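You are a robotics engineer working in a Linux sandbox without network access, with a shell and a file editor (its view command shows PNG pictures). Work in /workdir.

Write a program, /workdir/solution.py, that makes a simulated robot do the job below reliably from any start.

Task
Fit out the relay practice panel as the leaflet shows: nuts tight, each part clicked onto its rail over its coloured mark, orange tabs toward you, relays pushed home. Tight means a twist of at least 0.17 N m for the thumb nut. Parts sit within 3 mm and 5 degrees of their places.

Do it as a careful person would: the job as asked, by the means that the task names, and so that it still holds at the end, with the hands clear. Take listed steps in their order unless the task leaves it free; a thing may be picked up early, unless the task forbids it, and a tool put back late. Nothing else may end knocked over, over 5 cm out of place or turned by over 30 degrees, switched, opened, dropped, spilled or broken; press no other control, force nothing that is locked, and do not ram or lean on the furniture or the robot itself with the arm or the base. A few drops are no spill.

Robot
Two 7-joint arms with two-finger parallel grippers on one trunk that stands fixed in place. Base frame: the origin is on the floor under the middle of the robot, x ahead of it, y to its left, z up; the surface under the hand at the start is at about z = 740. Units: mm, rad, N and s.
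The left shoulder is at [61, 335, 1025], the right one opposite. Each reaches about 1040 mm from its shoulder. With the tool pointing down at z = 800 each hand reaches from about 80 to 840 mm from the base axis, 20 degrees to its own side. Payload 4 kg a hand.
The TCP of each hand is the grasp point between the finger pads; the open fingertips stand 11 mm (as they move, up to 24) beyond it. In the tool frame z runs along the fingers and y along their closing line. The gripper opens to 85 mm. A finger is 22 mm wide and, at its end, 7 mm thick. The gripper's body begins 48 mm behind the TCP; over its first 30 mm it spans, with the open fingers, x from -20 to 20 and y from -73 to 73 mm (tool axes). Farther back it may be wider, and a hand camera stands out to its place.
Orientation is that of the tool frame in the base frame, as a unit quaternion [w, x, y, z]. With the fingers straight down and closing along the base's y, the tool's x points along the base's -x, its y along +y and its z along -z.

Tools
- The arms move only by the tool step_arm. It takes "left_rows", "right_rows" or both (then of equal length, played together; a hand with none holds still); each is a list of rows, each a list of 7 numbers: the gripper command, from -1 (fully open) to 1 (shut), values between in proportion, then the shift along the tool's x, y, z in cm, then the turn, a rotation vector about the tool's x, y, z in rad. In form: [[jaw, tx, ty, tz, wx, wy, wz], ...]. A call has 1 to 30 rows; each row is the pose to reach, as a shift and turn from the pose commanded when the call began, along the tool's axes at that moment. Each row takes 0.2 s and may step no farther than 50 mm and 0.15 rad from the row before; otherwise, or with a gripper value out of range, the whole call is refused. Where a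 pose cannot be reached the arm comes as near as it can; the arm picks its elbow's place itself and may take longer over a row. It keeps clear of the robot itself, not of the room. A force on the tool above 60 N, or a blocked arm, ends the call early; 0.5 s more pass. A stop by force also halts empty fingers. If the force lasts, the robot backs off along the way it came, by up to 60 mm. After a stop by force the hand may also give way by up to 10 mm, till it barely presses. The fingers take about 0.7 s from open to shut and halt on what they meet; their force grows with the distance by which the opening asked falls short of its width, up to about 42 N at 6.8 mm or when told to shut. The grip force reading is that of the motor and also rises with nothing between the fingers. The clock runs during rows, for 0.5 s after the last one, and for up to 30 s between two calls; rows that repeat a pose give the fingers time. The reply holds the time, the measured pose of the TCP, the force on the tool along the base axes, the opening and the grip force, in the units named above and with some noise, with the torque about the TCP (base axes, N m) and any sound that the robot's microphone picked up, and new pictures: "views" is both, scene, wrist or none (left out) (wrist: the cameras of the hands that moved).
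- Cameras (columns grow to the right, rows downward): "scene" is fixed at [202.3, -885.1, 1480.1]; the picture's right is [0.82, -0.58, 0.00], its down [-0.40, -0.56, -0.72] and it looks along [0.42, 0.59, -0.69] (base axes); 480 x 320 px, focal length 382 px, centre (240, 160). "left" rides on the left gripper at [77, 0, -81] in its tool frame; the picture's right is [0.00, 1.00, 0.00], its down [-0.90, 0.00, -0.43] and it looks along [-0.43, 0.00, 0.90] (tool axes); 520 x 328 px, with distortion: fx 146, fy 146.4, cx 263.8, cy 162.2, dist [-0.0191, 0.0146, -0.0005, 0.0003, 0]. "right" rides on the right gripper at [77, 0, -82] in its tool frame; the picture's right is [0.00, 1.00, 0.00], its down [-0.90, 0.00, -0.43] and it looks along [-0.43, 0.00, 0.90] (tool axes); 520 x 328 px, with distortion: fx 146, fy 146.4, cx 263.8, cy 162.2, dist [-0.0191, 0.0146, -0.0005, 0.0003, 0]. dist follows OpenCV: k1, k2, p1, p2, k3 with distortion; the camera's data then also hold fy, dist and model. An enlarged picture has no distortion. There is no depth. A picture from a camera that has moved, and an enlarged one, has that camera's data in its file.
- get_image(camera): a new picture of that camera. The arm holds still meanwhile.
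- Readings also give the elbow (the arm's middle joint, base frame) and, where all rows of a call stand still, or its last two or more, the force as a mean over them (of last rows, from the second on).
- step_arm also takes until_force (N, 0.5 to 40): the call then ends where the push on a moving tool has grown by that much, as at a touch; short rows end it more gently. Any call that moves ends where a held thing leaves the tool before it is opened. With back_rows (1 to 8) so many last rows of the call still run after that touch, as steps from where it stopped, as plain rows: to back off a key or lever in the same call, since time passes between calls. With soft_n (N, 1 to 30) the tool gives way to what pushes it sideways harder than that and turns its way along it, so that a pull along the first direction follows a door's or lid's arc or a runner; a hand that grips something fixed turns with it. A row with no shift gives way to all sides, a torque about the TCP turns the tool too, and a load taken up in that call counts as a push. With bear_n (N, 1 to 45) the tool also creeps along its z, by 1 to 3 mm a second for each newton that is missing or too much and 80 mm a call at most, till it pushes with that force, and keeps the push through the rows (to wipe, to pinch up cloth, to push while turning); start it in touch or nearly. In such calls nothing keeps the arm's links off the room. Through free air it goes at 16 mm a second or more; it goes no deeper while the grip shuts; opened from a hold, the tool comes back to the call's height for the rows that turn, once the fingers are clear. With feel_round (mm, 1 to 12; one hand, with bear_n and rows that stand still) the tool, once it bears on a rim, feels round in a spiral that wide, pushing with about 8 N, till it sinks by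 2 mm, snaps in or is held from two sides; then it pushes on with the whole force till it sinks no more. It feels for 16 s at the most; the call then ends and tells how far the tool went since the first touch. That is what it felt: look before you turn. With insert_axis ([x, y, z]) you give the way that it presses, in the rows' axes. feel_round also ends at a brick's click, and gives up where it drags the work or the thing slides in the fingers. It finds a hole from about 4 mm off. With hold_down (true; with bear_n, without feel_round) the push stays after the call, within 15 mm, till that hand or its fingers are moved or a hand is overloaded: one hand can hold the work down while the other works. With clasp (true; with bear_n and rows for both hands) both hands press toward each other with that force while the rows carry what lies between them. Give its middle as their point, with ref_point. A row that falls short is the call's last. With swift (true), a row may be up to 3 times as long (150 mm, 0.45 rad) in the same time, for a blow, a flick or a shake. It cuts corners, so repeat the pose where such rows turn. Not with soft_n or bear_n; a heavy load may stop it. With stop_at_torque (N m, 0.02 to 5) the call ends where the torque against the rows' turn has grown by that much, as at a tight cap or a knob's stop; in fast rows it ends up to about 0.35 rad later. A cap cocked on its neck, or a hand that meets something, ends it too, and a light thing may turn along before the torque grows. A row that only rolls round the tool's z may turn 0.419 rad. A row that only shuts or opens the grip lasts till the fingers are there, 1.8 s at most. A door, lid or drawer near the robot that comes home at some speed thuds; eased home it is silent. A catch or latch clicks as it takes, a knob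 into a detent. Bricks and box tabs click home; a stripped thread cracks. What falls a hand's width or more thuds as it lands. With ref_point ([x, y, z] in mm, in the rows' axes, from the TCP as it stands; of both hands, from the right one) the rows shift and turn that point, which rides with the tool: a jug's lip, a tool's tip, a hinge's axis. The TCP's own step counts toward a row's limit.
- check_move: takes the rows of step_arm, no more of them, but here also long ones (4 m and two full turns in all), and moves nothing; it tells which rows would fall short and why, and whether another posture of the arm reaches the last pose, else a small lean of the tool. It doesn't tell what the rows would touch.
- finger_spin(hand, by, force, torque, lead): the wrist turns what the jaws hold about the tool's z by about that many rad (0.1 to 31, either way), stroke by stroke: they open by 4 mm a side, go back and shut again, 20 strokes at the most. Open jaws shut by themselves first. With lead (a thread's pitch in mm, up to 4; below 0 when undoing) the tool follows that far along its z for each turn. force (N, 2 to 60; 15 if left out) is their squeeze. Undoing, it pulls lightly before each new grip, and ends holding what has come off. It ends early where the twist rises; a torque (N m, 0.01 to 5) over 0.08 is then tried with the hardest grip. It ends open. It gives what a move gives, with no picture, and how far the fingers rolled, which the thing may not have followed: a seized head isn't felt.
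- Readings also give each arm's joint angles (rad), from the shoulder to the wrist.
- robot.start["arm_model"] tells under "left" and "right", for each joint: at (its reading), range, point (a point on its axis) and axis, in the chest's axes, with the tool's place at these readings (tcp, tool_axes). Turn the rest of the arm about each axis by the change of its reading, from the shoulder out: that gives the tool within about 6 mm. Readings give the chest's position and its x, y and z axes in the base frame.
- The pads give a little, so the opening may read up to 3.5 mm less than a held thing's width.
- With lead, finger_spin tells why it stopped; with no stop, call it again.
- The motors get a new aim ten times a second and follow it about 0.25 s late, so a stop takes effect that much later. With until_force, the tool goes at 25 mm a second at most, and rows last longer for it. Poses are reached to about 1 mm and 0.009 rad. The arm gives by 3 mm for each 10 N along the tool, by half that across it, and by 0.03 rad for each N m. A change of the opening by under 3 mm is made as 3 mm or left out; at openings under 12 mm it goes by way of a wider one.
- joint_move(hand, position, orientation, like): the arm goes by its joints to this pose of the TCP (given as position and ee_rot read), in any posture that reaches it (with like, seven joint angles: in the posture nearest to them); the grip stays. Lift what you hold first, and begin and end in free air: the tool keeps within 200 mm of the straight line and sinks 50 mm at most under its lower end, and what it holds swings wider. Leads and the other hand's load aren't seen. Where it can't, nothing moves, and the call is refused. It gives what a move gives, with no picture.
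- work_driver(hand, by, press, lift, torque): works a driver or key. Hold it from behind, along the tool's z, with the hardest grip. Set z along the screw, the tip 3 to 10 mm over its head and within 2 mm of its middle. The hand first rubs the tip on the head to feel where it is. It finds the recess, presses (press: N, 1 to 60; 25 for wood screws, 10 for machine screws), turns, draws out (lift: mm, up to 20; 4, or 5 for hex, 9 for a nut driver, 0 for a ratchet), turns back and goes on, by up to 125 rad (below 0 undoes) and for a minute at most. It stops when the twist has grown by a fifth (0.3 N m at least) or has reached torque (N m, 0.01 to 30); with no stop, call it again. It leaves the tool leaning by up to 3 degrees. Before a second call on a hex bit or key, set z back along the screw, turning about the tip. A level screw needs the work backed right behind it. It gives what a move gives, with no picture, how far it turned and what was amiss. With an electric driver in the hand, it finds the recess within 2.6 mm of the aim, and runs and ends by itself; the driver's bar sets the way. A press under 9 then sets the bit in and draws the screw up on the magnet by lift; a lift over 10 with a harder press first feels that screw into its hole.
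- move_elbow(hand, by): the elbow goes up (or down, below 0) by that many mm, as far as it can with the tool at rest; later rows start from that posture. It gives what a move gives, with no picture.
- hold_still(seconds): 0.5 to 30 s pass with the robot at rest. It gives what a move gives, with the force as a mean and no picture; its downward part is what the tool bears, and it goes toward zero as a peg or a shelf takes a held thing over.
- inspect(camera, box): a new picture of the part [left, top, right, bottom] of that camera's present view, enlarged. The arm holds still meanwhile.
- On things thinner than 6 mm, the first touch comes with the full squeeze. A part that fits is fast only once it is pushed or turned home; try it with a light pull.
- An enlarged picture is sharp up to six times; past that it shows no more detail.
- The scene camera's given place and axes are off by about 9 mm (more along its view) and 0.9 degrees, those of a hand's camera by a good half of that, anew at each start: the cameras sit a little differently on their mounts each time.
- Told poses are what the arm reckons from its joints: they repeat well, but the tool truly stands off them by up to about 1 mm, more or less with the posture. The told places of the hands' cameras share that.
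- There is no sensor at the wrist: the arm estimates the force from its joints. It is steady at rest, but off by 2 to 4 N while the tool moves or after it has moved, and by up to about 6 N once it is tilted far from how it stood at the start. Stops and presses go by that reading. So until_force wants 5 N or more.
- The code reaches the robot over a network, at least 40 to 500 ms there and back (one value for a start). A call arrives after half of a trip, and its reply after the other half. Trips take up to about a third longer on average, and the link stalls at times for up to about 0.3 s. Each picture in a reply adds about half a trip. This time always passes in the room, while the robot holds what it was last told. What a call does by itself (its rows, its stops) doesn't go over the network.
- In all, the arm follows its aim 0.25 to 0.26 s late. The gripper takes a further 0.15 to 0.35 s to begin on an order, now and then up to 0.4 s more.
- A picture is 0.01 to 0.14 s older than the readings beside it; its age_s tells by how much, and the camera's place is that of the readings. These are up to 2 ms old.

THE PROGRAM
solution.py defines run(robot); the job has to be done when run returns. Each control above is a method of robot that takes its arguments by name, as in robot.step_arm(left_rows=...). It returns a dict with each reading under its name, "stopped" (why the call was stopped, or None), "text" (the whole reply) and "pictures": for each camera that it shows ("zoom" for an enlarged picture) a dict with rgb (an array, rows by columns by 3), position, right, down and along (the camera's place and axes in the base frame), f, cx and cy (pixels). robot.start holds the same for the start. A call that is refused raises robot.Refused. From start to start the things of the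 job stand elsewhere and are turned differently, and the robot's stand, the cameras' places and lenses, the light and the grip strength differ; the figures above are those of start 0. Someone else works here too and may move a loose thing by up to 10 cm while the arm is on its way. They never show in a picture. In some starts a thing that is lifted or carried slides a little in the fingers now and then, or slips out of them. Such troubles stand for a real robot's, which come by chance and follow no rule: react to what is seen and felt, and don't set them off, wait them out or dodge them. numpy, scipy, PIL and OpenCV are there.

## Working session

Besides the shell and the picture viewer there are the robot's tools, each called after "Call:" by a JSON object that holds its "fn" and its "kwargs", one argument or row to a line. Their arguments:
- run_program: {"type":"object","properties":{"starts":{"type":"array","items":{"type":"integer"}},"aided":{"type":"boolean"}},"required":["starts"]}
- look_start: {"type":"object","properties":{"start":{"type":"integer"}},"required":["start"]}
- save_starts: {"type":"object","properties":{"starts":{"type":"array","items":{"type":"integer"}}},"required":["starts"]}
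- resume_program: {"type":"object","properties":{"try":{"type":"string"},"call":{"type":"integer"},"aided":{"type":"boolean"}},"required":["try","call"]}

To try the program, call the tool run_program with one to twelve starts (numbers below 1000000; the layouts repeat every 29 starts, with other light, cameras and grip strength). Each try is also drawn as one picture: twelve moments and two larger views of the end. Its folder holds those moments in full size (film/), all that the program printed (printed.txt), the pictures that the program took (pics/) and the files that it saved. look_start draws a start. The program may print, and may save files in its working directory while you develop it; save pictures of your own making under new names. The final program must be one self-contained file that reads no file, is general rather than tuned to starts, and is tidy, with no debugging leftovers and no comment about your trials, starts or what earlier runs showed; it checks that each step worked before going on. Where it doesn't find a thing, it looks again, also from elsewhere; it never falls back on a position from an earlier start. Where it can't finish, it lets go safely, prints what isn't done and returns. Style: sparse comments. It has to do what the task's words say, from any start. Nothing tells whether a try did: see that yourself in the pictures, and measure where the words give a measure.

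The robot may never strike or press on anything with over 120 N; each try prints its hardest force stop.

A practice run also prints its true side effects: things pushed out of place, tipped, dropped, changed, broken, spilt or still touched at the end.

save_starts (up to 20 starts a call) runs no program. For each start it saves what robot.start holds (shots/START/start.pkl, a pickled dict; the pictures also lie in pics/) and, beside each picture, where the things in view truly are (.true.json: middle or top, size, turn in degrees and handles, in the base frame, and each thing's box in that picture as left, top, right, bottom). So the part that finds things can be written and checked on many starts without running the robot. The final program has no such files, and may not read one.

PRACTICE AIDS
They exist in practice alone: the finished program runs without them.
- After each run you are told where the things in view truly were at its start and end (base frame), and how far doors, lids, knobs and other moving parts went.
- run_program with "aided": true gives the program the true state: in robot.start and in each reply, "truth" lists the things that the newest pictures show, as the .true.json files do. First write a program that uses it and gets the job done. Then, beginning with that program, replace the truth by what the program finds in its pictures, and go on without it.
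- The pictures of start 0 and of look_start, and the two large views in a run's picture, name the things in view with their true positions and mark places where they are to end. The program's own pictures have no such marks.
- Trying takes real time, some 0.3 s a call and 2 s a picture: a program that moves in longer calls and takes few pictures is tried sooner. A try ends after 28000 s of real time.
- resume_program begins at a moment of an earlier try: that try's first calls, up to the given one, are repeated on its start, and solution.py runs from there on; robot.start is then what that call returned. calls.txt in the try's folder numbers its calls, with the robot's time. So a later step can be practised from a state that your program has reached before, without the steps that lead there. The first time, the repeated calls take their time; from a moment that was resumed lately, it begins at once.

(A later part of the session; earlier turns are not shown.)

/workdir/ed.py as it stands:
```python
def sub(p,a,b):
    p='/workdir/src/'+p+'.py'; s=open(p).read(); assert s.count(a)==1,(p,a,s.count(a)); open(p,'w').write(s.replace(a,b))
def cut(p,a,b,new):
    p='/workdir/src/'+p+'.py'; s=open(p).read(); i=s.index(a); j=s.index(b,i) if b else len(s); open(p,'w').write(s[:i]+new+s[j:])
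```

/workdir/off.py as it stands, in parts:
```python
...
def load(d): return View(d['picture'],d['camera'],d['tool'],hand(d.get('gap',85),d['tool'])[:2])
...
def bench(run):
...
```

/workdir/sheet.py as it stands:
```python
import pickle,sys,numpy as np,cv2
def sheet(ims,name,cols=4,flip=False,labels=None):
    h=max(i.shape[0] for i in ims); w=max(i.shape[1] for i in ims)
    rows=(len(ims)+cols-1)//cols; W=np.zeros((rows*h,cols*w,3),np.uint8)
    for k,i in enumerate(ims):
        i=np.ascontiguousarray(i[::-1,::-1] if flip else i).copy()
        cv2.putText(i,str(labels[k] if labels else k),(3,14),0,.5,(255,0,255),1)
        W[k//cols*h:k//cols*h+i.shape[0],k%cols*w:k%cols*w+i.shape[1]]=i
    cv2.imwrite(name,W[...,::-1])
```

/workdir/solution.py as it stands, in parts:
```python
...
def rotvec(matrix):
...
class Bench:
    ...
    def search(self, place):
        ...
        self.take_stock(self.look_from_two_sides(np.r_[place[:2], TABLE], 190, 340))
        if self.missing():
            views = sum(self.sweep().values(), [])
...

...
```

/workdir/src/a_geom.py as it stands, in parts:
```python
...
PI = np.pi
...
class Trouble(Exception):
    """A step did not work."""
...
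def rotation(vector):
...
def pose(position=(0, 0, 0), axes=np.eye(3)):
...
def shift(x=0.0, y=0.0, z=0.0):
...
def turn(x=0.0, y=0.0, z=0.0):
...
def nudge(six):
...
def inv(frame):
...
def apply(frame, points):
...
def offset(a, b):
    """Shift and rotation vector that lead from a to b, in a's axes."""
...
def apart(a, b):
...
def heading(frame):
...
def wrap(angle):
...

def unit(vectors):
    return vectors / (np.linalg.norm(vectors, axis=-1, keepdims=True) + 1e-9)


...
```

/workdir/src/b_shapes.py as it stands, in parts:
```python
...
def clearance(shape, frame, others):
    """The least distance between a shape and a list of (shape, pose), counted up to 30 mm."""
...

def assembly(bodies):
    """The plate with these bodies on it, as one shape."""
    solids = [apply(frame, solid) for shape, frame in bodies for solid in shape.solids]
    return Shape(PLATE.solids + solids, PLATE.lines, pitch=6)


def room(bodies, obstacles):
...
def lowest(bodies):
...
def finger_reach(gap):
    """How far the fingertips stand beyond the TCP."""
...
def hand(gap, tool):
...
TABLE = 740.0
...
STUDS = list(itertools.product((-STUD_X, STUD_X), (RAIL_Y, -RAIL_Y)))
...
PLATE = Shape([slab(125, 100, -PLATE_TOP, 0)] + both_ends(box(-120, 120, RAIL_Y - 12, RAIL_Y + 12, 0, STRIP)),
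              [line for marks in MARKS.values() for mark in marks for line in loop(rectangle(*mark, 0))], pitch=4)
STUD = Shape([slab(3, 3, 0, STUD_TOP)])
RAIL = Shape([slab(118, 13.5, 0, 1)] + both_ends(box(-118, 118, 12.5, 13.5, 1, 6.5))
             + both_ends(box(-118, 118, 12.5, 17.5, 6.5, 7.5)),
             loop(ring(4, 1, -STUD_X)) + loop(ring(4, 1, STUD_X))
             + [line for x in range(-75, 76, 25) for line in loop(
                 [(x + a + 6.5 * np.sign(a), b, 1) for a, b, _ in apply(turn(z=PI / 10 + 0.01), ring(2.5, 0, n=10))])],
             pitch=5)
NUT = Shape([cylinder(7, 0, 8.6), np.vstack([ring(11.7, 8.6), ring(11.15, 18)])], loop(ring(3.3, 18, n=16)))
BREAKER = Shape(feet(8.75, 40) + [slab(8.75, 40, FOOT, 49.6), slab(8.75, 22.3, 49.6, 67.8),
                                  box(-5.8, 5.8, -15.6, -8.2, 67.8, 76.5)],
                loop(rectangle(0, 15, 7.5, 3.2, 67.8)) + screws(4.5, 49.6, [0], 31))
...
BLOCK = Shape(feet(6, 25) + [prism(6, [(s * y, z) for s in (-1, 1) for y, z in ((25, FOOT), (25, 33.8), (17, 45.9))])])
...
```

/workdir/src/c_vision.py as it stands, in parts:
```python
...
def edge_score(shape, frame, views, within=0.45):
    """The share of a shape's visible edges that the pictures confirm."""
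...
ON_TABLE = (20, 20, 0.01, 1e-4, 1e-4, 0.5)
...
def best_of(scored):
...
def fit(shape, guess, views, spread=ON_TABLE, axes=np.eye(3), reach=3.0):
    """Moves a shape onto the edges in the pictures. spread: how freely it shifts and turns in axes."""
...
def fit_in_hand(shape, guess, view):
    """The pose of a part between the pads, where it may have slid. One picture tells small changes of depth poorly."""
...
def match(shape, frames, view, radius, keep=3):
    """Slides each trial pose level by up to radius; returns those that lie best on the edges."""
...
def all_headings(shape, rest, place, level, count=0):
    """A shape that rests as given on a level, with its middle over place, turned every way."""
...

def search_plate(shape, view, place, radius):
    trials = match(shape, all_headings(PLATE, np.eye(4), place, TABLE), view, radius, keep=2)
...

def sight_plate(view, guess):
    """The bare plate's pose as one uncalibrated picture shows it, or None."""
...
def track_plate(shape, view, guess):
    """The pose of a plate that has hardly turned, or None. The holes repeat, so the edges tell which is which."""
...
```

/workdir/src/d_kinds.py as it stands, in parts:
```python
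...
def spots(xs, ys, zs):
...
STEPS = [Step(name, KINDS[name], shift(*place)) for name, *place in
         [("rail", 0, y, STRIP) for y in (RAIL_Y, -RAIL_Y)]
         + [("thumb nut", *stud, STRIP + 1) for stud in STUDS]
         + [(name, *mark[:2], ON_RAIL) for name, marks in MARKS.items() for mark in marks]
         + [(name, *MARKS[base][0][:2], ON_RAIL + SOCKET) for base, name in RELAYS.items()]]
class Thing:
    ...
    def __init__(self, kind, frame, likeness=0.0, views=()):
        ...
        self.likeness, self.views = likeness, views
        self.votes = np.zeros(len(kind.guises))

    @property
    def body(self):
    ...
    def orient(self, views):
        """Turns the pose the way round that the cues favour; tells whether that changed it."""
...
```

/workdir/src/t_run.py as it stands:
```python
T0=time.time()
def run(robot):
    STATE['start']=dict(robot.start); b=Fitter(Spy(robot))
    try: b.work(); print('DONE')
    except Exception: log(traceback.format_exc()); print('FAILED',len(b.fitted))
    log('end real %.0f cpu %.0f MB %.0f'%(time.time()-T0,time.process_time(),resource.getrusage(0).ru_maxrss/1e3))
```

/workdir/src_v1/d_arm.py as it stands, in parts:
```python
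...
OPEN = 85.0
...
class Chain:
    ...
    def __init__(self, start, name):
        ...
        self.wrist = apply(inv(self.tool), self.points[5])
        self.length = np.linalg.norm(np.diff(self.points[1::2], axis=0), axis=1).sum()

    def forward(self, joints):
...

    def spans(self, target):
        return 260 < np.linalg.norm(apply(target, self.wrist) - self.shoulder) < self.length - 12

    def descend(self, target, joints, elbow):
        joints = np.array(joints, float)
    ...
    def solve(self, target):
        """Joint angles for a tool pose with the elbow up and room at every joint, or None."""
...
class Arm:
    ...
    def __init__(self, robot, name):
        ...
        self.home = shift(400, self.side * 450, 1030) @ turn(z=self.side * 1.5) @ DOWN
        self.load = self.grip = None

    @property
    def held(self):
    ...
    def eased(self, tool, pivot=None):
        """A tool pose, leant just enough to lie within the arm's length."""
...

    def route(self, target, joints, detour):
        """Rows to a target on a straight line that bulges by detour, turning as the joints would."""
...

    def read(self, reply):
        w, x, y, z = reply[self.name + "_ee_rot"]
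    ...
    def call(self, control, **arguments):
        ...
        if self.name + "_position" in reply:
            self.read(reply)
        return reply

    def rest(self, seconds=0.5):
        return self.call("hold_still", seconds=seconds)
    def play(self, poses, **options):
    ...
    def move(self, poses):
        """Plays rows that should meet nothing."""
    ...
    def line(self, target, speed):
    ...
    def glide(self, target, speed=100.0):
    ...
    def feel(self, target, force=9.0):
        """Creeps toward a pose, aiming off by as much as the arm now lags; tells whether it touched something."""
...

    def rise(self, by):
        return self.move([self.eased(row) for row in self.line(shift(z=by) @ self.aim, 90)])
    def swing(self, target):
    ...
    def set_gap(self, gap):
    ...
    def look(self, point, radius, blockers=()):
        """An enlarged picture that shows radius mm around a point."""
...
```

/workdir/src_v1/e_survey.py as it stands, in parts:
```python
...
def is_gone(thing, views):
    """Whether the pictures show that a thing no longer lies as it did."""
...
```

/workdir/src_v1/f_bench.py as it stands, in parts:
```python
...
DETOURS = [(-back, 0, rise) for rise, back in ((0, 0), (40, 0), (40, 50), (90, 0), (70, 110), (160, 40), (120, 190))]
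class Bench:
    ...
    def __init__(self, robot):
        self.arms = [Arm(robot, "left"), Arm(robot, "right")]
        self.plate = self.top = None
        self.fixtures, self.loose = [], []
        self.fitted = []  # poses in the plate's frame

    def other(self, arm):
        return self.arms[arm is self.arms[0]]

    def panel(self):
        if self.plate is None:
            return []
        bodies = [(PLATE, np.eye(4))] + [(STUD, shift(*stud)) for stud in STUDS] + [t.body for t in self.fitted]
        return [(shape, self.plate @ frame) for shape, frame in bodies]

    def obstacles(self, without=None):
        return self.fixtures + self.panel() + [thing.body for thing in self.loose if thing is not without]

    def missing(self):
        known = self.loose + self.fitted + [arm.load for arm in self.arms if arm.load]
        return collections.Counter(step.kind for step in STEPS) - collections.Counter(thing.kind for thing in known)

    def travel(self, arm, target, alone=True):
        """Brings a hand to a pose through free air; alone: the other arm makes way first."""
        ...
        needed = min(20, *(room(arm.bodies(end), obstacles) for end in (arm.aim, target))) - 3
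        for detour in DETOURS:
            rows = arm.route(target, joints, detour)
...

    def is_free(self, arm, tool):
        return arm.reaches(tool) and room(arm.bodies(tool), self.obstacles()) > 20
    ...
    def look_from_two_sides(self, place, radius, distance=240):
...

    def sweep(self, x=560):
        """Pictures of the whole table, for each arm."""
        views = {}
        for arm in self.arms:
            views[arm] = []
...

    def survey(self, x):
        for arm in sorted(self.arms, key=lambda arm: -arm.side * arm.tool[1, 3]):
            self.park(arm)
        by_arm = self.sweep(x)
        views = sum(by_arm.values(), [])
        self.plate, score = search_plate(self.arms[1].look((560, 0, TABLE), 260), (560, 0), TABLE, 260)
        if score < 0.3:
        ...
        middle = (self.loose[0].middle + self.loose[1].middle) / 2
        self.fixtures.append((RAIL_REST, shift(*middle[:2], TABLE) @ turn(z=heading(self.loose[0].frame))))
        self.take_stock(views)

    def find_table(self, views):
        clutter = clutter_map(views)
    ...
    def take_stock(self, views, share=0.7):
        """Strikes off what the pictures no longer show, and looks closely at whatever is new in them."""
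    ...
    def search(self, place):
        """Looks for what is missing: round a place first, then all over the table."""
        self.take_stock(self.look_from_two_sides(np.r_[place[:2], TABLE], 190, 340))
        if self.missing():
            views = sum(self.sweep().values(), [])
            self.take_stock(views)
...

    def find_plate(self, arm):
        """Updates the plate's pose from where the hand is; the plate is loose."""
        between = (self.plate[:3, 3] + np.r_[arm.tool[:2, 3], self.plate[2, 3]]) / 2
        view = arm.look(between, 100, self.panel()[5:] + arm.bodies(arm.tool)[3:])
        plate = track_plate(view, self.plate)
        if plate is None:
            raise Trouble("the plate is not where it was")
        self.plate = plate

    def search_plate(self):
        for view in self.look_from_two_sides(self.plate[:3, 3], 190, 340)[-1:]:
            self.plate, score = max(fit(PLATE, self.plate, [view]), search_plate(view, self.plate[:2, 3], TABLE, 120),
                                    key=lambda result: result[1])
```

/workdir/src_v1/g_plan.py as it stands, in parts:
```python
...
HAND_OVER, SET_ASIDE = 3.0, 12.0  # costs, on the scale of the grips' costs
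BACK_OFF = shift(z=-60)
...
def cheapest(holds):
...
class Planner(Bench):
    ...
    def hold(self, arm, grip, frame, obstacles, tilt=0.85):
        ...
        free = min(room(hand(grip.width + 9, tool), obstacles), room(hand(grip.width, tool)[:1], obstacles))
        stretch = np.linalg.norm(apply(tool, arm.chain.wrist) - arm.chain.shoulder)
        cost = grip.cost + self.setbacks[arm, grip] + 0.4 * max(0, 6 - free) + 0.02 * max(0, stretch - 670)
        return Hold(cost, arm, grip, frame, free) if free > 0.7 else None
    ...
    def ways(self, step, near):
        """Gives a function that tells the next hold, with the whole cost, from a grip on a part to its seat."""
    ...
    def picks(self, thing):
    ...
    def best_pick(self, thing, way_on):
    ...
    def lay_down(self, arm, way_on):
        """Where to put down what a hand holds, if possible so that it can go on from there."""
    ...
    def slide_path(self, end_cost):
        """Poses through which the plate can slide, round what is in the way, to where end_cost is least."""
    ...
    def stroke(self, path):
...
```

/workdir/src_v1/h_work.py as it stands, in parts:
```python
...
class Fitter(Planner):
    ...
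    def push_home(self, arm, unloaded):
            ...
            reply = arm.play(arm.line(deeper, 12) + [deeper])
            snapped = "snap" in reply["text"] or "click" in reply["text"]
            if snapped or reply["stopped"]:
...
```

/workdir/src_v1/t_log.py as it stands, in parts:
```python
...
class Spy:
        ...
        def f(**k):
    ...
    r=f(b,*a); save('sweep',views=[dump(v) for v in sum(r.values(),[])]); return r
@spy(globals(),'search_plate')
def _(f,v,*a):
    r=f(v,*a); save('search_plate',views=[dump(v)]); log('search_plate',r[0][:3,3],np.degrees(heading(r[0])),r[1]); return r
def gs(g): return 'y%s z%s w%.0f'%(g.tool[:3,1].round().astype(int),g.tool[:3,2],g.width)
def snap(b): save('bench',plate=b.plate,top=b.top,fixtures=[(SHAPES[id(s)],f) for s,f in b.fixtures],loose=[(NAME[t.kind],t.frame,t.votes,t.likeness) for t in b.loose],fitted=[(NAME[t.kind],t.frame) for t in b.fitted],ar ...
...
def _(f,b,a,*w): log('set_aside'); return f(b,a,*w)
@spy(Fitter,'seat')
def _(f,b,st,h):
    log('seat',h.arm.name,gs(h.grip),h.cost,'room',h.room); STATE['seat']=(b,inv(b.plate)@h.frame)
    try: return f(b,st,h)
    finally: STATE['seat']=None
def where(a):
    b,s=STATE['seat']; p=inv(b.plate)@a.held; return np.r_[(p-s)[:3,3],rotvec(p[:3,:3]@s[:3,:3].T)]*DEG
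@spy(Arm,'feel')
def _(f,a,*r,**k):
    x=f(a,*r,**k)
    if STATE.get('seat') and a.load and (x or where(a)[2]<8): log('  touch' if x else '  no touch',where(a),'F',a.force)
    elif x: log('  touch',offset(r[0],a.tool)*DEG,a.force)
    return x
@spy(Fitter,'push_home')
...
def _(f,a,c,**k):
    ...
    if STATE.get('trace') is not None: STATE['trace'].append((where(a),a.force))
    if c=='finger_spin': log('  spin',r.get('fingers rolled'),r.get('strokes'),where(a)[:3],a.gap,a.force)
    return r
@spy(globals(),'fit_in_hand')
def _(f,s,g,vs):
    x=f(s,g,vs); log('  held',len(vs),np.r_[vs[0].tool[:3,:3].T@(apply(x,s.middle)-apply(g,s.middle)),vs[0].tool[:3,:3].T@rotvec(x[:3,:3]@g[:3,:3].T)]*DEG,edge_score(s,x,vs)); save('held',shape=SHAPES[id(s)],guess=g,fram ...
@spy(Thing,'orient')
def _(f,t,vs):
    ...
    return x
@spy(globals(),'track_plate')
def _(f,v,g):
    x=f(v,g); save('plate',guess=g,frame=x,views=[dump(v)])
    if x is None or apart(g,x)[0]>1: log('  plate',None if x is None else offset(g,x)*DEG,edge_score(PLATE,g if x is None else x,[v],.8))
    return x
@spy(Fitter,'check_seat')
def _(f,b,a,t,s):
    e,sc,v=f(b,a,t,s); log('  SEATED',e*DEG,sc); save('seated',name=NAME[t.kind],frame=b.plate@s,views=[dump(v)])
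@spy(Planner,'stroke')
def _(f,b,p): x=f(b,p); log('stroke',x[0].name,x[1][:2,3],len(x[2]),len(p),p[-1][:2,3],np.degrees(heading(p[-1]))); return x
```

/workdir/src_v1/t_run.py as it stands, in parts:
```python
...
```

```bash
cd /workdir && python3 - <<'E'
from ed import *
cut('c_vision','def search_plate','def sight_plate','''def search_plate(shape, view, places, radius):
    trials = [frame @ way for place in places for way in (np.eye(4), turn(z=PI))
              for frame in match(shape, all_headings(PLATE, np.eye(4), place, TABLE), view, radius, keep=2)]
    trials.sort(key=lambda frame: -edge_score(shape, frame, [view], 3))
    return best_of(fit(shape, frame, [view], (20, 20, 5, 0.01, 0.01, 0.2), reach=5) for frame in trials[:4])


''')
cut('d_arm','    def spans(self','    def descend','''    def stretch(self, target):
        return np.linalg.norm(apply(target, self.wrist) - self.shoulder)

    def spans(self, target):
        return self.shortest < self.stretch(target) < self.longest

    def drawn_in(self, target):
        """A tool pose, shifted just enough to lie within the arm's span."""
        stretch = self.stretch(target)
        outward = unit(apply(target, self.wrist) - self.shoulder)
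        return pose(outward * (np.clip(stretch, self.shortest, self.longest) - stretch)) @ target

''')
sub('d_arm',"        self.length = np.linalg.norm(np.diff(self.points[1::2], axis=0), axis=1).sum()\n",
"        self.shortest, self.longest = 260, np.linalg.norm(np.diff(self.points[1::2], axis=0), axis=1).sum() - 12\n")
cut('d_arm','    def route(self','    def read(self','''    def route(self, target, joints, curve, detour):
        """Rows to a target, turning as the joints would. curve: 0 is a straight line, 1 the joints' own arc."""
        ends = ((self.joints, self.aim), (joints, target))
        errors = [offset(self.chain.forward(angles)[0], tool) for angles, tool in ends]
        rows = [self.aim, self.aim]
        for k in np.linspace(0, 1, 241):
            turned = self.chain.forward(mix(self.joints, joints, k))[0] @ nudge(mix(*errors, k))
            place = mix(mix(self.aim, target, k), turned, curve)[:3, 3] + min(1, 5 * k, 5 - 5 * k) * np.array(detour)
            row = self.chain.drawn_in(pose(place, turned[:3, :3]))
            if (np.array(apart(rows[-2], row)) < (46, 0.14)).all():
                rows.pop()
            rows.append(row)
        return rows[1:]

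''')
sub('a_geom','def unit(vectors)','''def mix(a, b, share):
    return a + (b - a) * share


def unit(vectors)''')
sub('d_arm',"""            self.read(reply)
        return reply
""","""            self.read(reply)
        self.clicked |= any(sound in str(reply.get("heard")) for sound in ("snap", "click"))
        return reply
""")
sub('d_arm',"        self.load = self.grip = None\n","        self.load = self.grip = None\n        self.clicked = False\n")
sub('g_plan',"""        stretch = np.linalg.norm(apply(tool, arm.chain.wrist) - arm.chain.shoulder)
""","""        stretch = arm.chain.stretch(tool)
""")
E
grep -n "heard" src/t_*.py | head -5; python3 - <<'E'
import pickle
s=pickle.load(open('/workdir/shots/0/start.pkl','rb')); print(list(s)); print(s['arm_model']['left']['range'])
E
cat > h10.py <<'E'
from off import *
b=bench('020_start7'); a=b.arms[0]; c=a.chain
for j4 in (1.5,2.0,2.3,2.5,2.6): print(j4,c.stretch(c.forward([0,.7,-.5,j4,0,1,0])[0]))
print(c.points.round())
E
python3 h10.py
```

```text
src/t_e6.py:39:        r=L.glide(shift(z=-7)@L.aim,8,settle=2); print('    ',offset(P@goal,L.tool@L.in_hand)*DEG,L.force,r.get('heard'))
src/t_log.py:20:            extra=[l for l in r['text'].split('\n') if 'heard' in l or 'out of reach' in l]
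['stopped', 'text', 'clock', 'left_position', 'left_ee_rot', 'left_wrist_force', 'left_torque', 'left_finger_gap', 'left_grip_force', 'left_joint angles', 'left_elbow', 'right_position', 'right_ee_rot', 'right_wrist_force', 'right_torque', 'right_finger_gap', 'right_grip_force', 'right_joint angles', 'right_elbow', 'chest position', 'chest axes', 'pictures', 'arm_model']
[[-3.05433, 3.05433], [-2.19911, 2.19911], [-3.05433, 3.05433], [0.03491, 2.53073], [-3.05433, 3.05433], [-2.04204, 2.04204], [-3.05433, 3.05433]]
1.5 543.7401226399222
2.0 407.79776291991317
2.3 316.14726750677306
2.5 253.42769184664147
2.6 222.43951147504364
[[  60.  330.  896.]
 [  56.  334. 1025.]
 [ 123.  404. 1212.]
 [ 191.  463. 1402.]
 [ 365.  352. 1378.]
 [ 455.  297. 1364.]
 [ 455.  297. 1197.]]
```

```bash
cd /workdir && python3 - <<'E'
from ed import *
sub('d_arm','str(reply.get("heard"))','reply["text"]')
cut('f_bench','        self.plate = self.top = None','    def missing','''        self.plate = self.top = None
        self.plate_lost = False
        self.fixtures, self.loose = [], []
        self.fitted = []  # poses in the plate's frame

    def other(self, arm):
        return self.arms[arm is self.arms[0]]

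    def panel(self, without=None):
        if self.plate is None:
            return []
        bodies = [(PLATE, np.eye(4))] + [(STUD, shift(*stud)) for stud in STUDS]
        bodies += [thing.body for thing in self.fitted if thing is not without]
        return [(shape, self.plate @ frame) for shape, frame in bodies]

    def obstacles(self, without=None):
        return self.fixtures + self.panel(without) + [thing.body for thing in self.loose if thing is not without]

''')
sub('b_shapes','''def assembly(bodies):
    """The plate with these bodies on it, as one shape."""
    solids = [apply(frame, solid) for shape, frame in bodies for solid in shape.solids]
''','''@functools.lru_cache(1)
def assembly(*things):
    """The plate with these things on it, as one shape."""
    solids = [apply(thing.frame, solid) for thing in things for solid in thing.shape.solids]
''')
cut('f_bench','        for detour in DETOURS:','    def is_free','''        closest = min(340, *(arm.chain.stretch(end) for end in (arm.aim, target))) - 20
        for detour, curve in itertools.product(DETOURS, (0, 0.5, 1)):
            rows = arm.route(target, joints, curve, detour)
            halfway = [pose((a + b)[:3, 3] / 2, b[:3, :3]) for a, b in zip([arm.aim] + rows, rows)]
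            if min(map(arm.chain.stretch, rows)) > closest and all(
                    room(bodies, obstacles) >= needed and lowest(bodies) > TABLE + 10
                    for bodies in map(arm.bodies, rows + halfway)):
                return arm.move(rows + [target])
        raise Trouble(f"no free way for the {arm.name} arm")

    def park(self, arm):
        if apart(arm.aim, arm.home)[0] > 10:
            self.travel(arm, arm.home, alone=False)
        if abs(arm.joints - arm.chain.solve(arm.home)).max() > 0.35 and not arm.load:
            with contextlib.suppress(Trouble):
                arm.swing(arm.home)

''')
sub('f_bench',"search_plate(self.arms[1].look((560, 0, TABLE), 260), (560, 0), TABLE, 260)","search_plate(PLATE, self.arms[1].look((560, 0, TABLE), 260), [(560, 0)], 260)")
sub('f_bench',"    def survey(self, x):\n","    def survey(self):\n")
sub('f_bench',"self.sweep(x)","self.sweep()")
sub('f_bench','''    def sweep(self, x=560):
        """Pictures of the whole table, for each arm."""
        views = {}
''','''    def sweep(self):
        """Pictures of the whole table, for each arm; from another line each time."""
        views, x = {}, next(self.sweep_lines)
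''')
sub('f_bench',"        self.plate_lost = False\n","        self.plate_lost = False\n        self.sweep_lines = itertools.cycle((560, 490, 620))\n")
sub('f_bench',"""turn(z=heading(self.loose[0].frame))))
        self.take_stock(views)
""","""turn(z=heading(self.loose[0].frame))))
        self.take_stock(views)
        return True
""")
cut('f_bench','    def find_plate',None,'''    def find_plate(self, arm):
        """Updates the loose plate's pose from where the hand is; tells whether it has kept its place."""
        between = (self.plate[:3, 3] + np.r_[arm.tool[:2, 3], self.plate[2, 3]]) / 2
        plate = track_plate(assembly(*self.fitted), arm.look(between, 100, arm.bodies(arm.tool)[3:]), self.plate)
        if plate is None:
            self.plate_lost = True
            raise Trouble("the plate is not where it was")
        self.plate, before = plate, self.plate
        return apart(before, plate)[0] < 5

    def search_plate(self):
        views = self.look_from_two_sides(self.plate[:3, 3], 190, 340)
        if views:
            shape, places = assembly(*self.fitted), self.plate[:3, 3] + spots((-75, 0, 75), (-75, 0, 75), [0])
            plate, score = best_of([fit(shape, self.plate, views), search_plate(shape, views[1], places, 45)])
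            if score > 0.3:
                self.plate, self.plate_lost = plate, False
                return
        raise Trouble("the plate was not found")
''')
open('src/h_work.py','w').write('''

# ---------------------------------------------------------------- handling parts

HOVER = 95.0


class Handler(Planner):
    """Picks parts up, passes them from hand to hand and puts them down."""

    def __init__(self, robot):
        super().__init__(robot)
        self.last_place = np.array([500.0, 0, TABLE])
        self.chosen = []

    def persist(self, move, *arguments, tries=24):
        """Repeats a move until it tells that its aim is reached, recovering from mishaps on the way."""
        reason = "it did not work"
        for _ in range(tries):
            try:
                if self.plate_lost:
                    self.search_plate()
                if move(*arguments):
                    return
            except Trouble as trouble:
                reason = str(trouble)
                self.setbacks.update(self.chosen)
                self.recover()
        raise Trouble(reason)

    def recover(self):
        """Takes stock of the hands after a mishap and gets them clear."""
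        for arm in self.arms:
            arm.rest()
            arm.aim = arm.tool
            if arm.load and arm.gap < 5:
                self.last_place, arm.load = arm.held[:3, 3], None
        for arm in sorted(self.arms, key=lambda arm: bool(arm.load)):
            other = self.other(arm)
            with contextlib.suppress(Trouble):
                if not arm.load and not arm.asked:
                    arm.set_gap(arm.gap + 10)
                if room(arm.bodies(arm.tool), other.bodies(other.tool)) < 25:
                    arm.glide(arm.tool @ BACK_OFF)
                elif arm.tool[2, 3] < TABLE + 150:
                    arm.rise(TABLE + 160 - arm.tool[2, 3])

    def fetch(self, step):
        if self.missing()[step.kind] or self.missing() and self.disturbed:
            self.search(self.last_place)
        things = [thing for thing in self.loose if thing.kind is step.kind]
        if not things:
            raise Trouble(f"the {step.name} is not to be seen")
        strays = [thing for thing in things if clearance(*thing.body, self.panel()) < 3]
        way_on = self.ways(step, things[0].middle)
        options = [(self.best_pick(thing, way_on), thing) for thing in strays or things]
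        if not any(hold for hold, _ in options):
            neighbours = sorted(self.loose, key=lambda other: clearance(*things[0].body, [other.body]))[1:4]
            options = [(cheapest(self.picks(thing)), thing) for thing in neighbours]
        hold, thing = min(options, key=lambda option: option[0].cost if option[0] else np.inf, default=(None, None))
        if not hold:
            raise Trouble(f"the {step.name} cannot be taken hold of")
        self.chosen = [(hold.arm, hold.grip)]
        self.pick(thing, hold)

    def pick(self, thing, hold):
        arm, grip = hold.arm, hold.grip
        self.last_place = thing.middle
        arm.asked = min(grip.width + 9 + min(hold.room, 11), OPEN)
        self.travel(arm, arm.eased(shift(z=HOVER) @ thing.frame @ grip.tool))
        views = [arm.look(thing.middle, 105)]
        gone = [other for other in self.loose if is_gone(other, views)]
        if not gone:
            arm.glide(shift(z=40) @ thing.frame @ grip.tool, 70)
            views.append(arm.look(thing.middle, thing.shape.radius + 8))
            gone = [thing] if is_gone(thing, views[1:]) else []
        if gone:
            self.loose = [other for other in self.loose if other not in gone]
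            self.chosen, self.disturbed = [], True
            raise Trouble("something has been moved")
        spread = ON_TABLE[:5] + (1e-4,) if thing.shape is NUT and abs(thing.frame[2, 2]) > 0.9 else ON_TABLE
        thing.frame = fit(*thing.body, views, spread)[0]
        tool = thing.frame @ grip.tool
        self.loose.remove(thing)
        arm.approach(shift(z=8) @ tool, tool)
        self.take(arm, thing, grip)
        if arm.feel(shift(z=9) @ arm.tool):
            self.let_go(arm)
            raise Trouble("the part is stuck")
        arm.rise(HOVER - 9)
        self.check_load(arm)

    def take(self, arm, thing, grip):
        """Shuts the fingers on a part, which squares it up between them."""
        arm.set_gap(0)
        if abs(arm.gap - grip.width) > 3.5:
            raise Trouble("the fingers did not shut on the part as they should")
        off = offset(thing.frame @ grip.tool, arm.tool) * (1, 0, 1, 0, 1, 0)
        arm.load, arm.grip = thing, dataclasses.replace(grip, tool=grip.tool @ nudge(off))

    def check_load(self, arm, helper=None):
        """Measures how a part lies in the fingers; tells whether that is as it was.

        A second hand near by looks too, and the part's pose is then the one that suits both."""
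        thing = arm.load
        middle, radius = apply(arm.held, thing.shape.middle), thing.shape.radius + 8
        views = [arm.look(middle, radius, hand(helper.gap, helper.tool) if helper else ())]
        if arm.gap < 5:
            raise Trouble("the part has slipped out")
        thing.frame, score = fit_in_hand(thing.shape, arm.held, views[0])
        if score < 0.3 or abs(arm.gap - arm.grip.width) > 4:
            thing.in_doubt = True
        if helper:
            views.append(helper.look(middle, radius, hand(arm.gap, arm.tool)))
        thing.orient(views)
        moved = apart(arm.held @ pose(thing.shape.middle), thing.frame @ pose(thing.shape.middle))
        arm.grip = dataclasses.replace(arm.grip, tool=inv(thing.frame) @ arm.tool)
        if helper:
            thing.frame = fit(*thing.body, views, (20, 20, 20, 1e-4, 1e-4, 1e-4))[0]
        return moved[0] < 3 and moved[1] < 0.06 and not thing.in_doubt

    def hand_over(self, giver, hold):
        taker, thing = hold.arm, giver.load
        self.travel(giver, hold.frame @ giver.grip.tool)
        if not self.check_load(giver):
            return
        taker.asked = hold.grip.width + 14
        self.travel(taker, hold.frame @ hold.grip.tool @ BACK_OFF, alone=False)
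        if not self.check_load(giver, taker):
            return
        tool = thing.frame @ hold.grip.tool
        taker.glide(tool @ shift(z=-35), 70)
        taker.approach(tool @ shift(z=-20), tool)
        self.take(taker, thing, hold.grip)
        giver.load = None
        giver.set_gap(giver.gap + 12)
        giver.glide(giver.aim @ BACK_OFF, 70)
        self.check_load(taker, giver)

    def set_aside(self, arm, way_on=None):
        """Puts a part down on the table, where it will be looked at afresh."""
        if not arm.load:
            return True
        hold = self.lay_down(arm, way_on)
        if not hold:
            raise Trouble("there is no room to put the part down")
        tool = hold.frame @ arm.grip.tool
        self.travel(arm, arm.eased(shift(z=HOVER) @ tool))
        arm.glide(shift(z=50) @ tool, 70)
        arm.feel(shift(z=-8) @ tool, 6)
        self.last_place = apply(hold.frame, arm.load.shape.middle)
        self.disturbed = True
        self.let_go(arm)
        return True

    def let_go(self, arm):
        arm.load = None
        arm.set_gap(arm.gap + 9)
        arm.rise(HOVER)


# ---------------------------------------------------------------- doing the job

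NUT_TORQUE = 0.3
THREAD = 5.8  # how far a nut runs down its stud
FACING = -PI / 2  # the plate's heading with the orange tabs toward the robot


class Fitter(Handler):
    """Works through the leaflet."""

    def fit_part(self, step):
        self.setbacks.clear()
        if step.kind.shape is NUT:
            self.draw_near()
        self.persist(self.advance, step)
        if step.kind.shape is NUT:
            self.persist(self.tighten, self.fitted[-1], [], tries=12)

    def advance(self, step):
        """Takes the next move toward fitting a part; tells whether it is on its seat."""
        arm = next((arm for arm in self.arms if arm.load), None)
        if not arm:
            self.fetch(step)
            return False
        way_on = self.ways(step, arm.tool[:3, 3]) if arm.load.kind is step.kind and not arm.load.in_doubt else None
        hold = way_on and way_on(arm, arm.grip)
        self.chosen = [(hold.arm, hold.grip)] if hold else []
        if not hold or hold.cost >= SET_ASIDE:
            self.set_aside(arm, way_on)
        elif hold.arm is not arm:
            self.hand_over(arm, hold)
        else:
            return self.seat(arm, inv(self.plate) @ hold.frame)
        return False

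    def seat(self, arm, seat):
        thing = arm.load
        clear = 21 if thing.shape in (RAIL, NUT) else 13
        # A terminal block comes down a little apart from its neighbour.
        aside = 4 if thing.shape is BLOCK else 0

        def tool(z, x=0.0):
            return self.plate @ shift(x, 0, z) @ seat @ arm.grip.tool

        def height():
            return (inv(self.plate @ seat) @ arm.held)[2, 3]

        self.travel(arm, arm.eased(tool(HOVER, aside)))
        if not (self.find_plate(arm) and self.check_load(arm)):
            return False
        arm.glide(tool(55, aside), 70)
        arm.approach(tool(clear + 8, aside))
        # What the camera tells worst is how far the part is from it, so further tries vary that.
        for farther in (0, 2.5, -2.5, 0):
            if not (self.find_plate(arm) and self.check_load(arm)):
                arm.rise(HOVER - clear)
                return False
            measured = arm.grip
            arm.grip = dataclasses.replace(measured, tool=measured.tool @ pose(farther * unit(arm.mount[:3, 3])))
            arm.clicked = False
            arm.feel(tool(clear + 4))
            arm.feel(tool(clear))
            unloaded = arm.force
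            arm.feel(tool(-8), 6)
            if thing.shape in (RAIL, NUT):
                done = height() < (2.5 if thing.shape is RAIL else THREAD + 4) and arm.gap > 5
            else:
                done = height() < 7 and self.push_home(arm, unloaded)
            if done or self.lies_ready(arm, seat):
                self.let_go(arm)
                return (done or self.press_on_top(arm, thing, seat)) and self.check_seat(arm, thing, seat)
            arm.grip = measured
            if arm.feel(tool(clear + 8)) and arm.gap > 5 and height() < 4:
                self.let_go(arm)
                return self.check_seat(arm, thing, seat)
        thing.refuse()
        raise Trouble("the part does not go home")

    def push_home(self, arm, unloaded):
        """Presses straight down, harder and harder, until the part snaps in or slides in the fingers."""
        start = arm.tool[2, 3]
        for _ in range(14):
            load = arm.force - unloaded
            if arm.clicked or load[2] > 50 or start - arm.tool[2, 3] > 6:
                break
            deeper = shift(*0.15 * load[:2], -min(4, (54 - load[2]) / 3)) @ arm.aim
            if arm.play(arm.line(deeper, 12) + [deeper])["stopped"]:
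                break
        arm.play(arm.line(arm.tool, 30))
        return arm.clicked

    def lies_ready(self, arm, seat):
        """Whether the fingers have slid down a part that stands square on its seat."""
        if arm.load.shape in (RAIL, NUT) or (inv(self.plate @ seat) @ arm.held)[2, 3] > 0:
            return False
        self.check_load(arm)
        self.find_plate(arm)
        off = offset(self.plate @ seat, arm.held)
        return (abs(off) < (1.5, 1.5, 6, 0.05, 0.05, 0.05)).all()

    def press_on_top(self, arm, thing, seat):
        """Pushes a part home with the shut fingers, clear of the breaker's lever."""
        spot = (0, 7, 67.8) if thing.shape is BREAKER else (0, 0, thing.shape.corners[:, 2].max())
        axes = (self.plate @ seat @ arm.grip.tool)[:3, :3]
        tip = -11 * np.clip(10 * axes[2, 0], -1, 1) * X + finger_reach(0) * Z
        self.last_place = apply(self.plate @ seat, spot)
        tool = pose(self.last_place - axes @ tip, axes)
        arm.set_gap(0)
        arm.glide(shift(z=22) @ tool, 70)
        arm.approach(shift(z=12) @ tool)
        unloaded = arm.force
        arm.feel(shift(z=-6) @ tool, 6)
        clicked = self.push_home(arm, unloaded)
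        arm.rise(HOVER)
        return clicked

    def measure(self, arm, thing, spread, heights=(0,)):
        """How far a fitted part stands from its seat, and how well the picture bears that out."""
        self.find_plate(arm)
        seat = self.plate @ thing.frame
        view = arm.look(apply(seat, thing.shape.middle), thing.shape.radius + 8, self.panel(thing)[5:])
        frame, score = best_of(fit(thing.shape, seat @ shift(z=z), [view], spread) for z in heights)
        return offset(seat, frame), score

    def check_seat(self, arm, thing, seat):
        thing.frame = seat
        self.fitted.append(thing)
        with contextlib.suppress(Trouble):
            off, score = self.measure(arm, thing, ON_TABLE, [THREAD if thing.shape is NUT else 0])
            if not arm.clicked and (score < 0.2 or np.linalg.norm(off[:2]) > 3):
                self.fitted.pop()
                self.last_place = (self.plate @ seat)[:3, 3]
        return thing in self.fitted

    def tighten(self, nut, rounds):
        """Grips a nut anew and spins it. It is tight when it is down and resists the full twist twice running."""
        seat, obstacles = self.plate @ nut.frame, self.obstacles(nut)
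        arms = sorted(self.arms, key=lambda arm: apart(arm.tool, seat)[0])
        holds = (self.hold(arm, grip, seat, obstacles, 0.06) for arm in arms
                 for grip in sorted(nut.kind.grips, key=lambda grip: apart(seat @ grip.tool, arm.tool)[1]))
        hold = next(filter(None, holds), None)
        if not hold:
            raise Trouble("the nut is out of reach")
        arm = hold.arm
        arm.asked = hold.grip.width + 10
        self.travel(arm, shift(z=55) @ seat @ hold.grip.tool)
        off, _ = self.measure(arm, nut, (0.01, 0.01, 20, 1e-4, 1e-4, 1e-4), (0, 3, 6))
        height = np.clip(off[2], 0, THREAD)
        tool = self.plate @ nut.frame @ shift(z=height) @ hold.grip.tool
        arm.glide(shift(z=22) @ tool, 70)
        arm.approach(shift(z=10) @ tool, tool)
        reply = arm.call("finger_spin", hand=arm.name, by=31, lead=1.0, torque=NUT_TORQUE)
        arm.aim = arm.tool
        arm.set_gap(hold.grip.width + 10)
        arm.rise(HOVER)
        rounds.append("rose to the torque" in str(reply["stopped"]))
        return height < 1.5 and rounds[-2:] == [True, True]

    def slide_plate(self, end_cost):
        """Slides and turns the plate over the table by one of its rails; tells whether it is as well as it can be."""
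        path = self.slide_path(end_cost)
        left = apart(self.plate, path[-1])
        if left[0] < 20 and left[1] < 0.06:
            return True
        arm, handle, tools = self.stroke(path)
        arm.asked = 46
        self.travel(arm, arm.eased(shift(z=HOVER) @ self.plate @ handle))
        if not self.find_plate(arm):
            return False
        arm.glide(shift(z=55) @ self.plate @ handle, 70)
        arm.approach(shift(z=25) @ self.plate @ handle, self.plate @ handle)
        arm.set_gap(0)
        try:
            if abs(arm.gap - 35) < 3.5:
                arm.move(tools)
        finally:
            self.plate = arm.tool @ inv(handle)
        self.let_go(arm)
        self.find_plate(arm)
        return False

    def draw_near(self):
        """Draws the plate in if a stud is beyond the reach of both hands."""
        def overreach(places, angle):
            studs = places[..., None, :] + np.array(STUDS) @ rotation(angle * Z)[:2, :2].T
            reach = np.minimum(*(np.linalg.norm(studs - arm.chain.shoulder[:2], axis=-1) for arm in self.arms))
            return np.maximum(reach.max(-1) - 685, 0)

        self.persist(lambda: overreach(self.plate[:2, 3], heading(self.plate)) < 18
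                     or self.slide_plate(lambda places, angle: 3 * overreach(places, angle)), tries=8)

    def turn_to_face(self):
        self.persist(lambda: abs(wrap(heading(self.plate) - FACING)) < 0.06 or self.slide_plate(
            lambda places, angle: np.full(places.shape[:2], 2e4 * abs(wrap(angle - FACING)))), tries=10)

    def clear_hands(self):
        self.plate_lost = False
        for arm in self.arms:
            with contextlib.suppress(Trouble):
                self.persist(self.set_aside, arm, tries=3)
        for arm in self.arms:
            with contextlib.suppress(Trouble):
                self.park(arm)


def run(robot):
    fitter = Fitter(robot)
    jobs = [("find the parts", functools.partial(fitter.persist, fitter.survey, tries=3))]
    jobs += [(f"fit the {step.name}", functools.partial(fitter.fit_part, step)) for step in STEPS]
    jobs += [("turn the orange tabs toward the robot", fitter.turn_to_face)]
    try:
        while jobs:
            jobs[0][1]()
            jobs.pop(0)
    except Trouble as trouble:
        print(f"Stopped: {trouble}. Not done:", "; ".join(name for name, _ in jobs))
    else:
        print("The panel is fitted out.")
    fitter.clear_hands()
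''')
sub('d_arm','    def rise(self','''    def approach(self, *targets):
        """Creeps through poses where nothing should be touched."""
        for target in targets:
            if self.feel(target) and apart(self.tool, target)[0] > 2:
                raise Trouble(f"the {self.name} hand met something")

    def rise(self''')
sub('f_bench',"        self.plate_lost = False\n","        self.plate_lost = self.disturbed = False\n")
sub('f_bench','''then all over the table."""
''','''then all over the table."""
        self.disturbed = False
''')
sub('d_kinds',"        self.votes = np.zeros(len(kind.guises))\n","        self.votes = np.zeros(len(kind.guises))\n        self.refused = self.in_doubt = False\n")
open('src/d_kinds.py','a').write('''
    def refuse(self):
        """Notes that the part would not go home. A relay is first tried the other way round."""
        self.in_doubt = self.refused or pin_cue not in self.kind.cues
        self.refused = True
        if not self.in_doubt:
            self.votes[1] = self.votes[0] + 30
            self.orient([])
''')
E
```

```text
(no output)
```

```bash
cd /workdir && python3 - <<'E'
from ed import *
sub('d_kinds',"            self.votes[1] = self.votes[0] + 30\n            self.orient([])\n","            self.votes[1] = self.votes[0] + 30\n")
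sub('f_bench',"self.plate_lost = self.disturbed = False","self.plate_lost = False")
sub('f_bench',"        self.disturbed = False\n","")
sub('h_work',"        if self.missing()[step.kind] or self.missing() and self.disturbed:","        if self.missing():")
sub('h_work',"self.chosen, self.disturbed = [], True","self.chosen = []")
sub('h_work',"        self.disturbed = True\n","")
cut('h_work','    def turn_to_face','    def clear_hands','''    def turn_to_face(self):
        def askew(angle):
            return abs(wrap(angle - FACING))

        self.persist(lambda: askew(heading(self.plate)) < 0.06
                     or self.slide_plate(lambda places, angle: np.full(places.shape[:2], 2e4 * askew(angle))), tries=10)
        if askew(heading(self.plate)) > 0.15:
            raise Trouble("there is no room to turn the plate")

''')
cut('t_log',"@spy(globals(),'search_plate')","def gs(","""@spy(globals(),'search_plate')
def _(f,s,v,*a):
    r=f(s,v,*a); save('search_plate',views=[dump(v)]); log('search_plate',r[0][:3,3],np.degrees(heading(r[0])),r[1]); return r
""")
cut('t_log',"@spy(Fitter,'seat')","def where","""@spy(Fitter,'seat')
def _(f,b,a,s):
    log('seat',a.name,gs(a.grip)); STATE['seat']=(b,s)
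    try: return f(b,a,s)
    finally: STATE['seat']=None
@spy(Fitter,'press_on_top')
def _(f,*a): log('PRESS ON TOP'); return f(*a)
@spy(Fitter,'check_load')
def _(f,*a):
    x=f(*a)
    if not x: log('  SHIFTED',a[1].load.in_doubt)
    return x
""")
sub('t_log',"where(a)[:3],a.gap,a.force)","a.gap,a.force,r.get(a.name+'_torque'))")
cut('t_log',"@spy(globals(),'fit_in_hand')","@spy(Thing","""@spy(globals(),'fit_in_hand')
def _(f,s,g,v):
    x,sc=f(s,g,v); log('  held',np.r_[v.tool[:3,:3].T@(apply(x,s.middle)-apply(g,s.middle)),v.tool[:3,:3].T@rotvec(x[:3,:3]@g[:3,:3].T)]*DEG,sc); save('held',shape=SHAPES[id(s)],guess=g,frame=x,views=[dump(v)]); return x,sc
""")
cut('t_log',"@spy(globals(),'track_plate')","@spy(Planner","""@spy(globals(),'track_plate')
def _(f,s,v,g):
    x=f(s,v,g)
    if x is None or apart(g,x)[0]>2: log('  plate',None if x is None else offset(g,x)*DEG); save('plate',guess=g,frame=x,views=[dump(v)])
    return x
@spy(Fitter,'measure')
def _(f,b,a,t,*r):
    e,sc=f(b,a,t,*r); log('  SEATED',e*DEG,sc); return e,sc
""")
open('src/t_run.py','w').write('''final_run=run
def run(robot):
    STATE['start']=dict(robot.start)
    try: final_run(Spy(robot))
    except Exception: log(traceback.format_exc()); print('CRASHED')
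    log('end real %.0f cpu %.0f MB %.0f'%(time.time()-T0,time.process_time(),resource.getrusage(0).ru_maxrss/1e3))
''')
E
./mk.sh src/t_log.py src/t_run.py && python3 -m pyflakes solution.py 2>/dev/null | head; cat g22.py; df -h /workdir | tail -1; du -sh runs/020_start4
```

```text
exec(open('off.py').read())
short=lambda k:''.join(w[:2] for w in NAME[k].split())
for r in sorted(glob.glob('runs/01[89]_start*'))[int(sys.argv[1])::2]:
    if r.endswith('15'): continue
    b=bench(r[5:]); out=[]; t0=time.time()
    def sl(end_cost,done):
        for _ in range(5):
            if done(): return
            t=time.time(); path=b.slide_path(end_cost); arm,h,tools=b.stroke(path); obs=b.fixtures+[t.body for t in b.loose]
            out.append('[slide %d/%d room %.0f %.0fs]'%(len(tools),len(path),min(clearance(PLATE,p,obs) for p in path),time.time()-t)); b.plate=tools[-1]@inv(h)
    b.slide_plate=sl
    for st in STEPS:
        if st.kind.shape is NUT: b.draw_near()
        th=[t for t in b.loose if t.kind is st.kind]
        if th:
            t=time.time(); w=b.ways(st,th[0].middle); o=[(b.best_pick(x,w),x) for x in th]; h,x=min(o,key=lambda o:o[0].cost if o[0] else 99)
            b.loose.remove(x); s='%s:%s'%(short(st.kind),'%s%.1f'%(h.arm.name[0],h.cost) if h else 'NONE')
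            if h and h.cost>=12:
                h.arm.load,h.arm.grip=x,h.grip; d=b.lay_down(h.arm,w); h.arm.load=None; s+='>%s'%(d and '%.1f'%d.cost)
            out.append(s+('(%.0fs)'%(time.time()-t) if time.time()-t>4 else ''))
        b.fitted.append(Thing(st.kind,st.seat))
    b.turn_to_face()
    print(r[9:],'%.0fs'%(time.time()-t0),' '.join(out),flush=True)
/dev/vda        252G  3.3G   78G   4% /
158M	runs/020_start4
```

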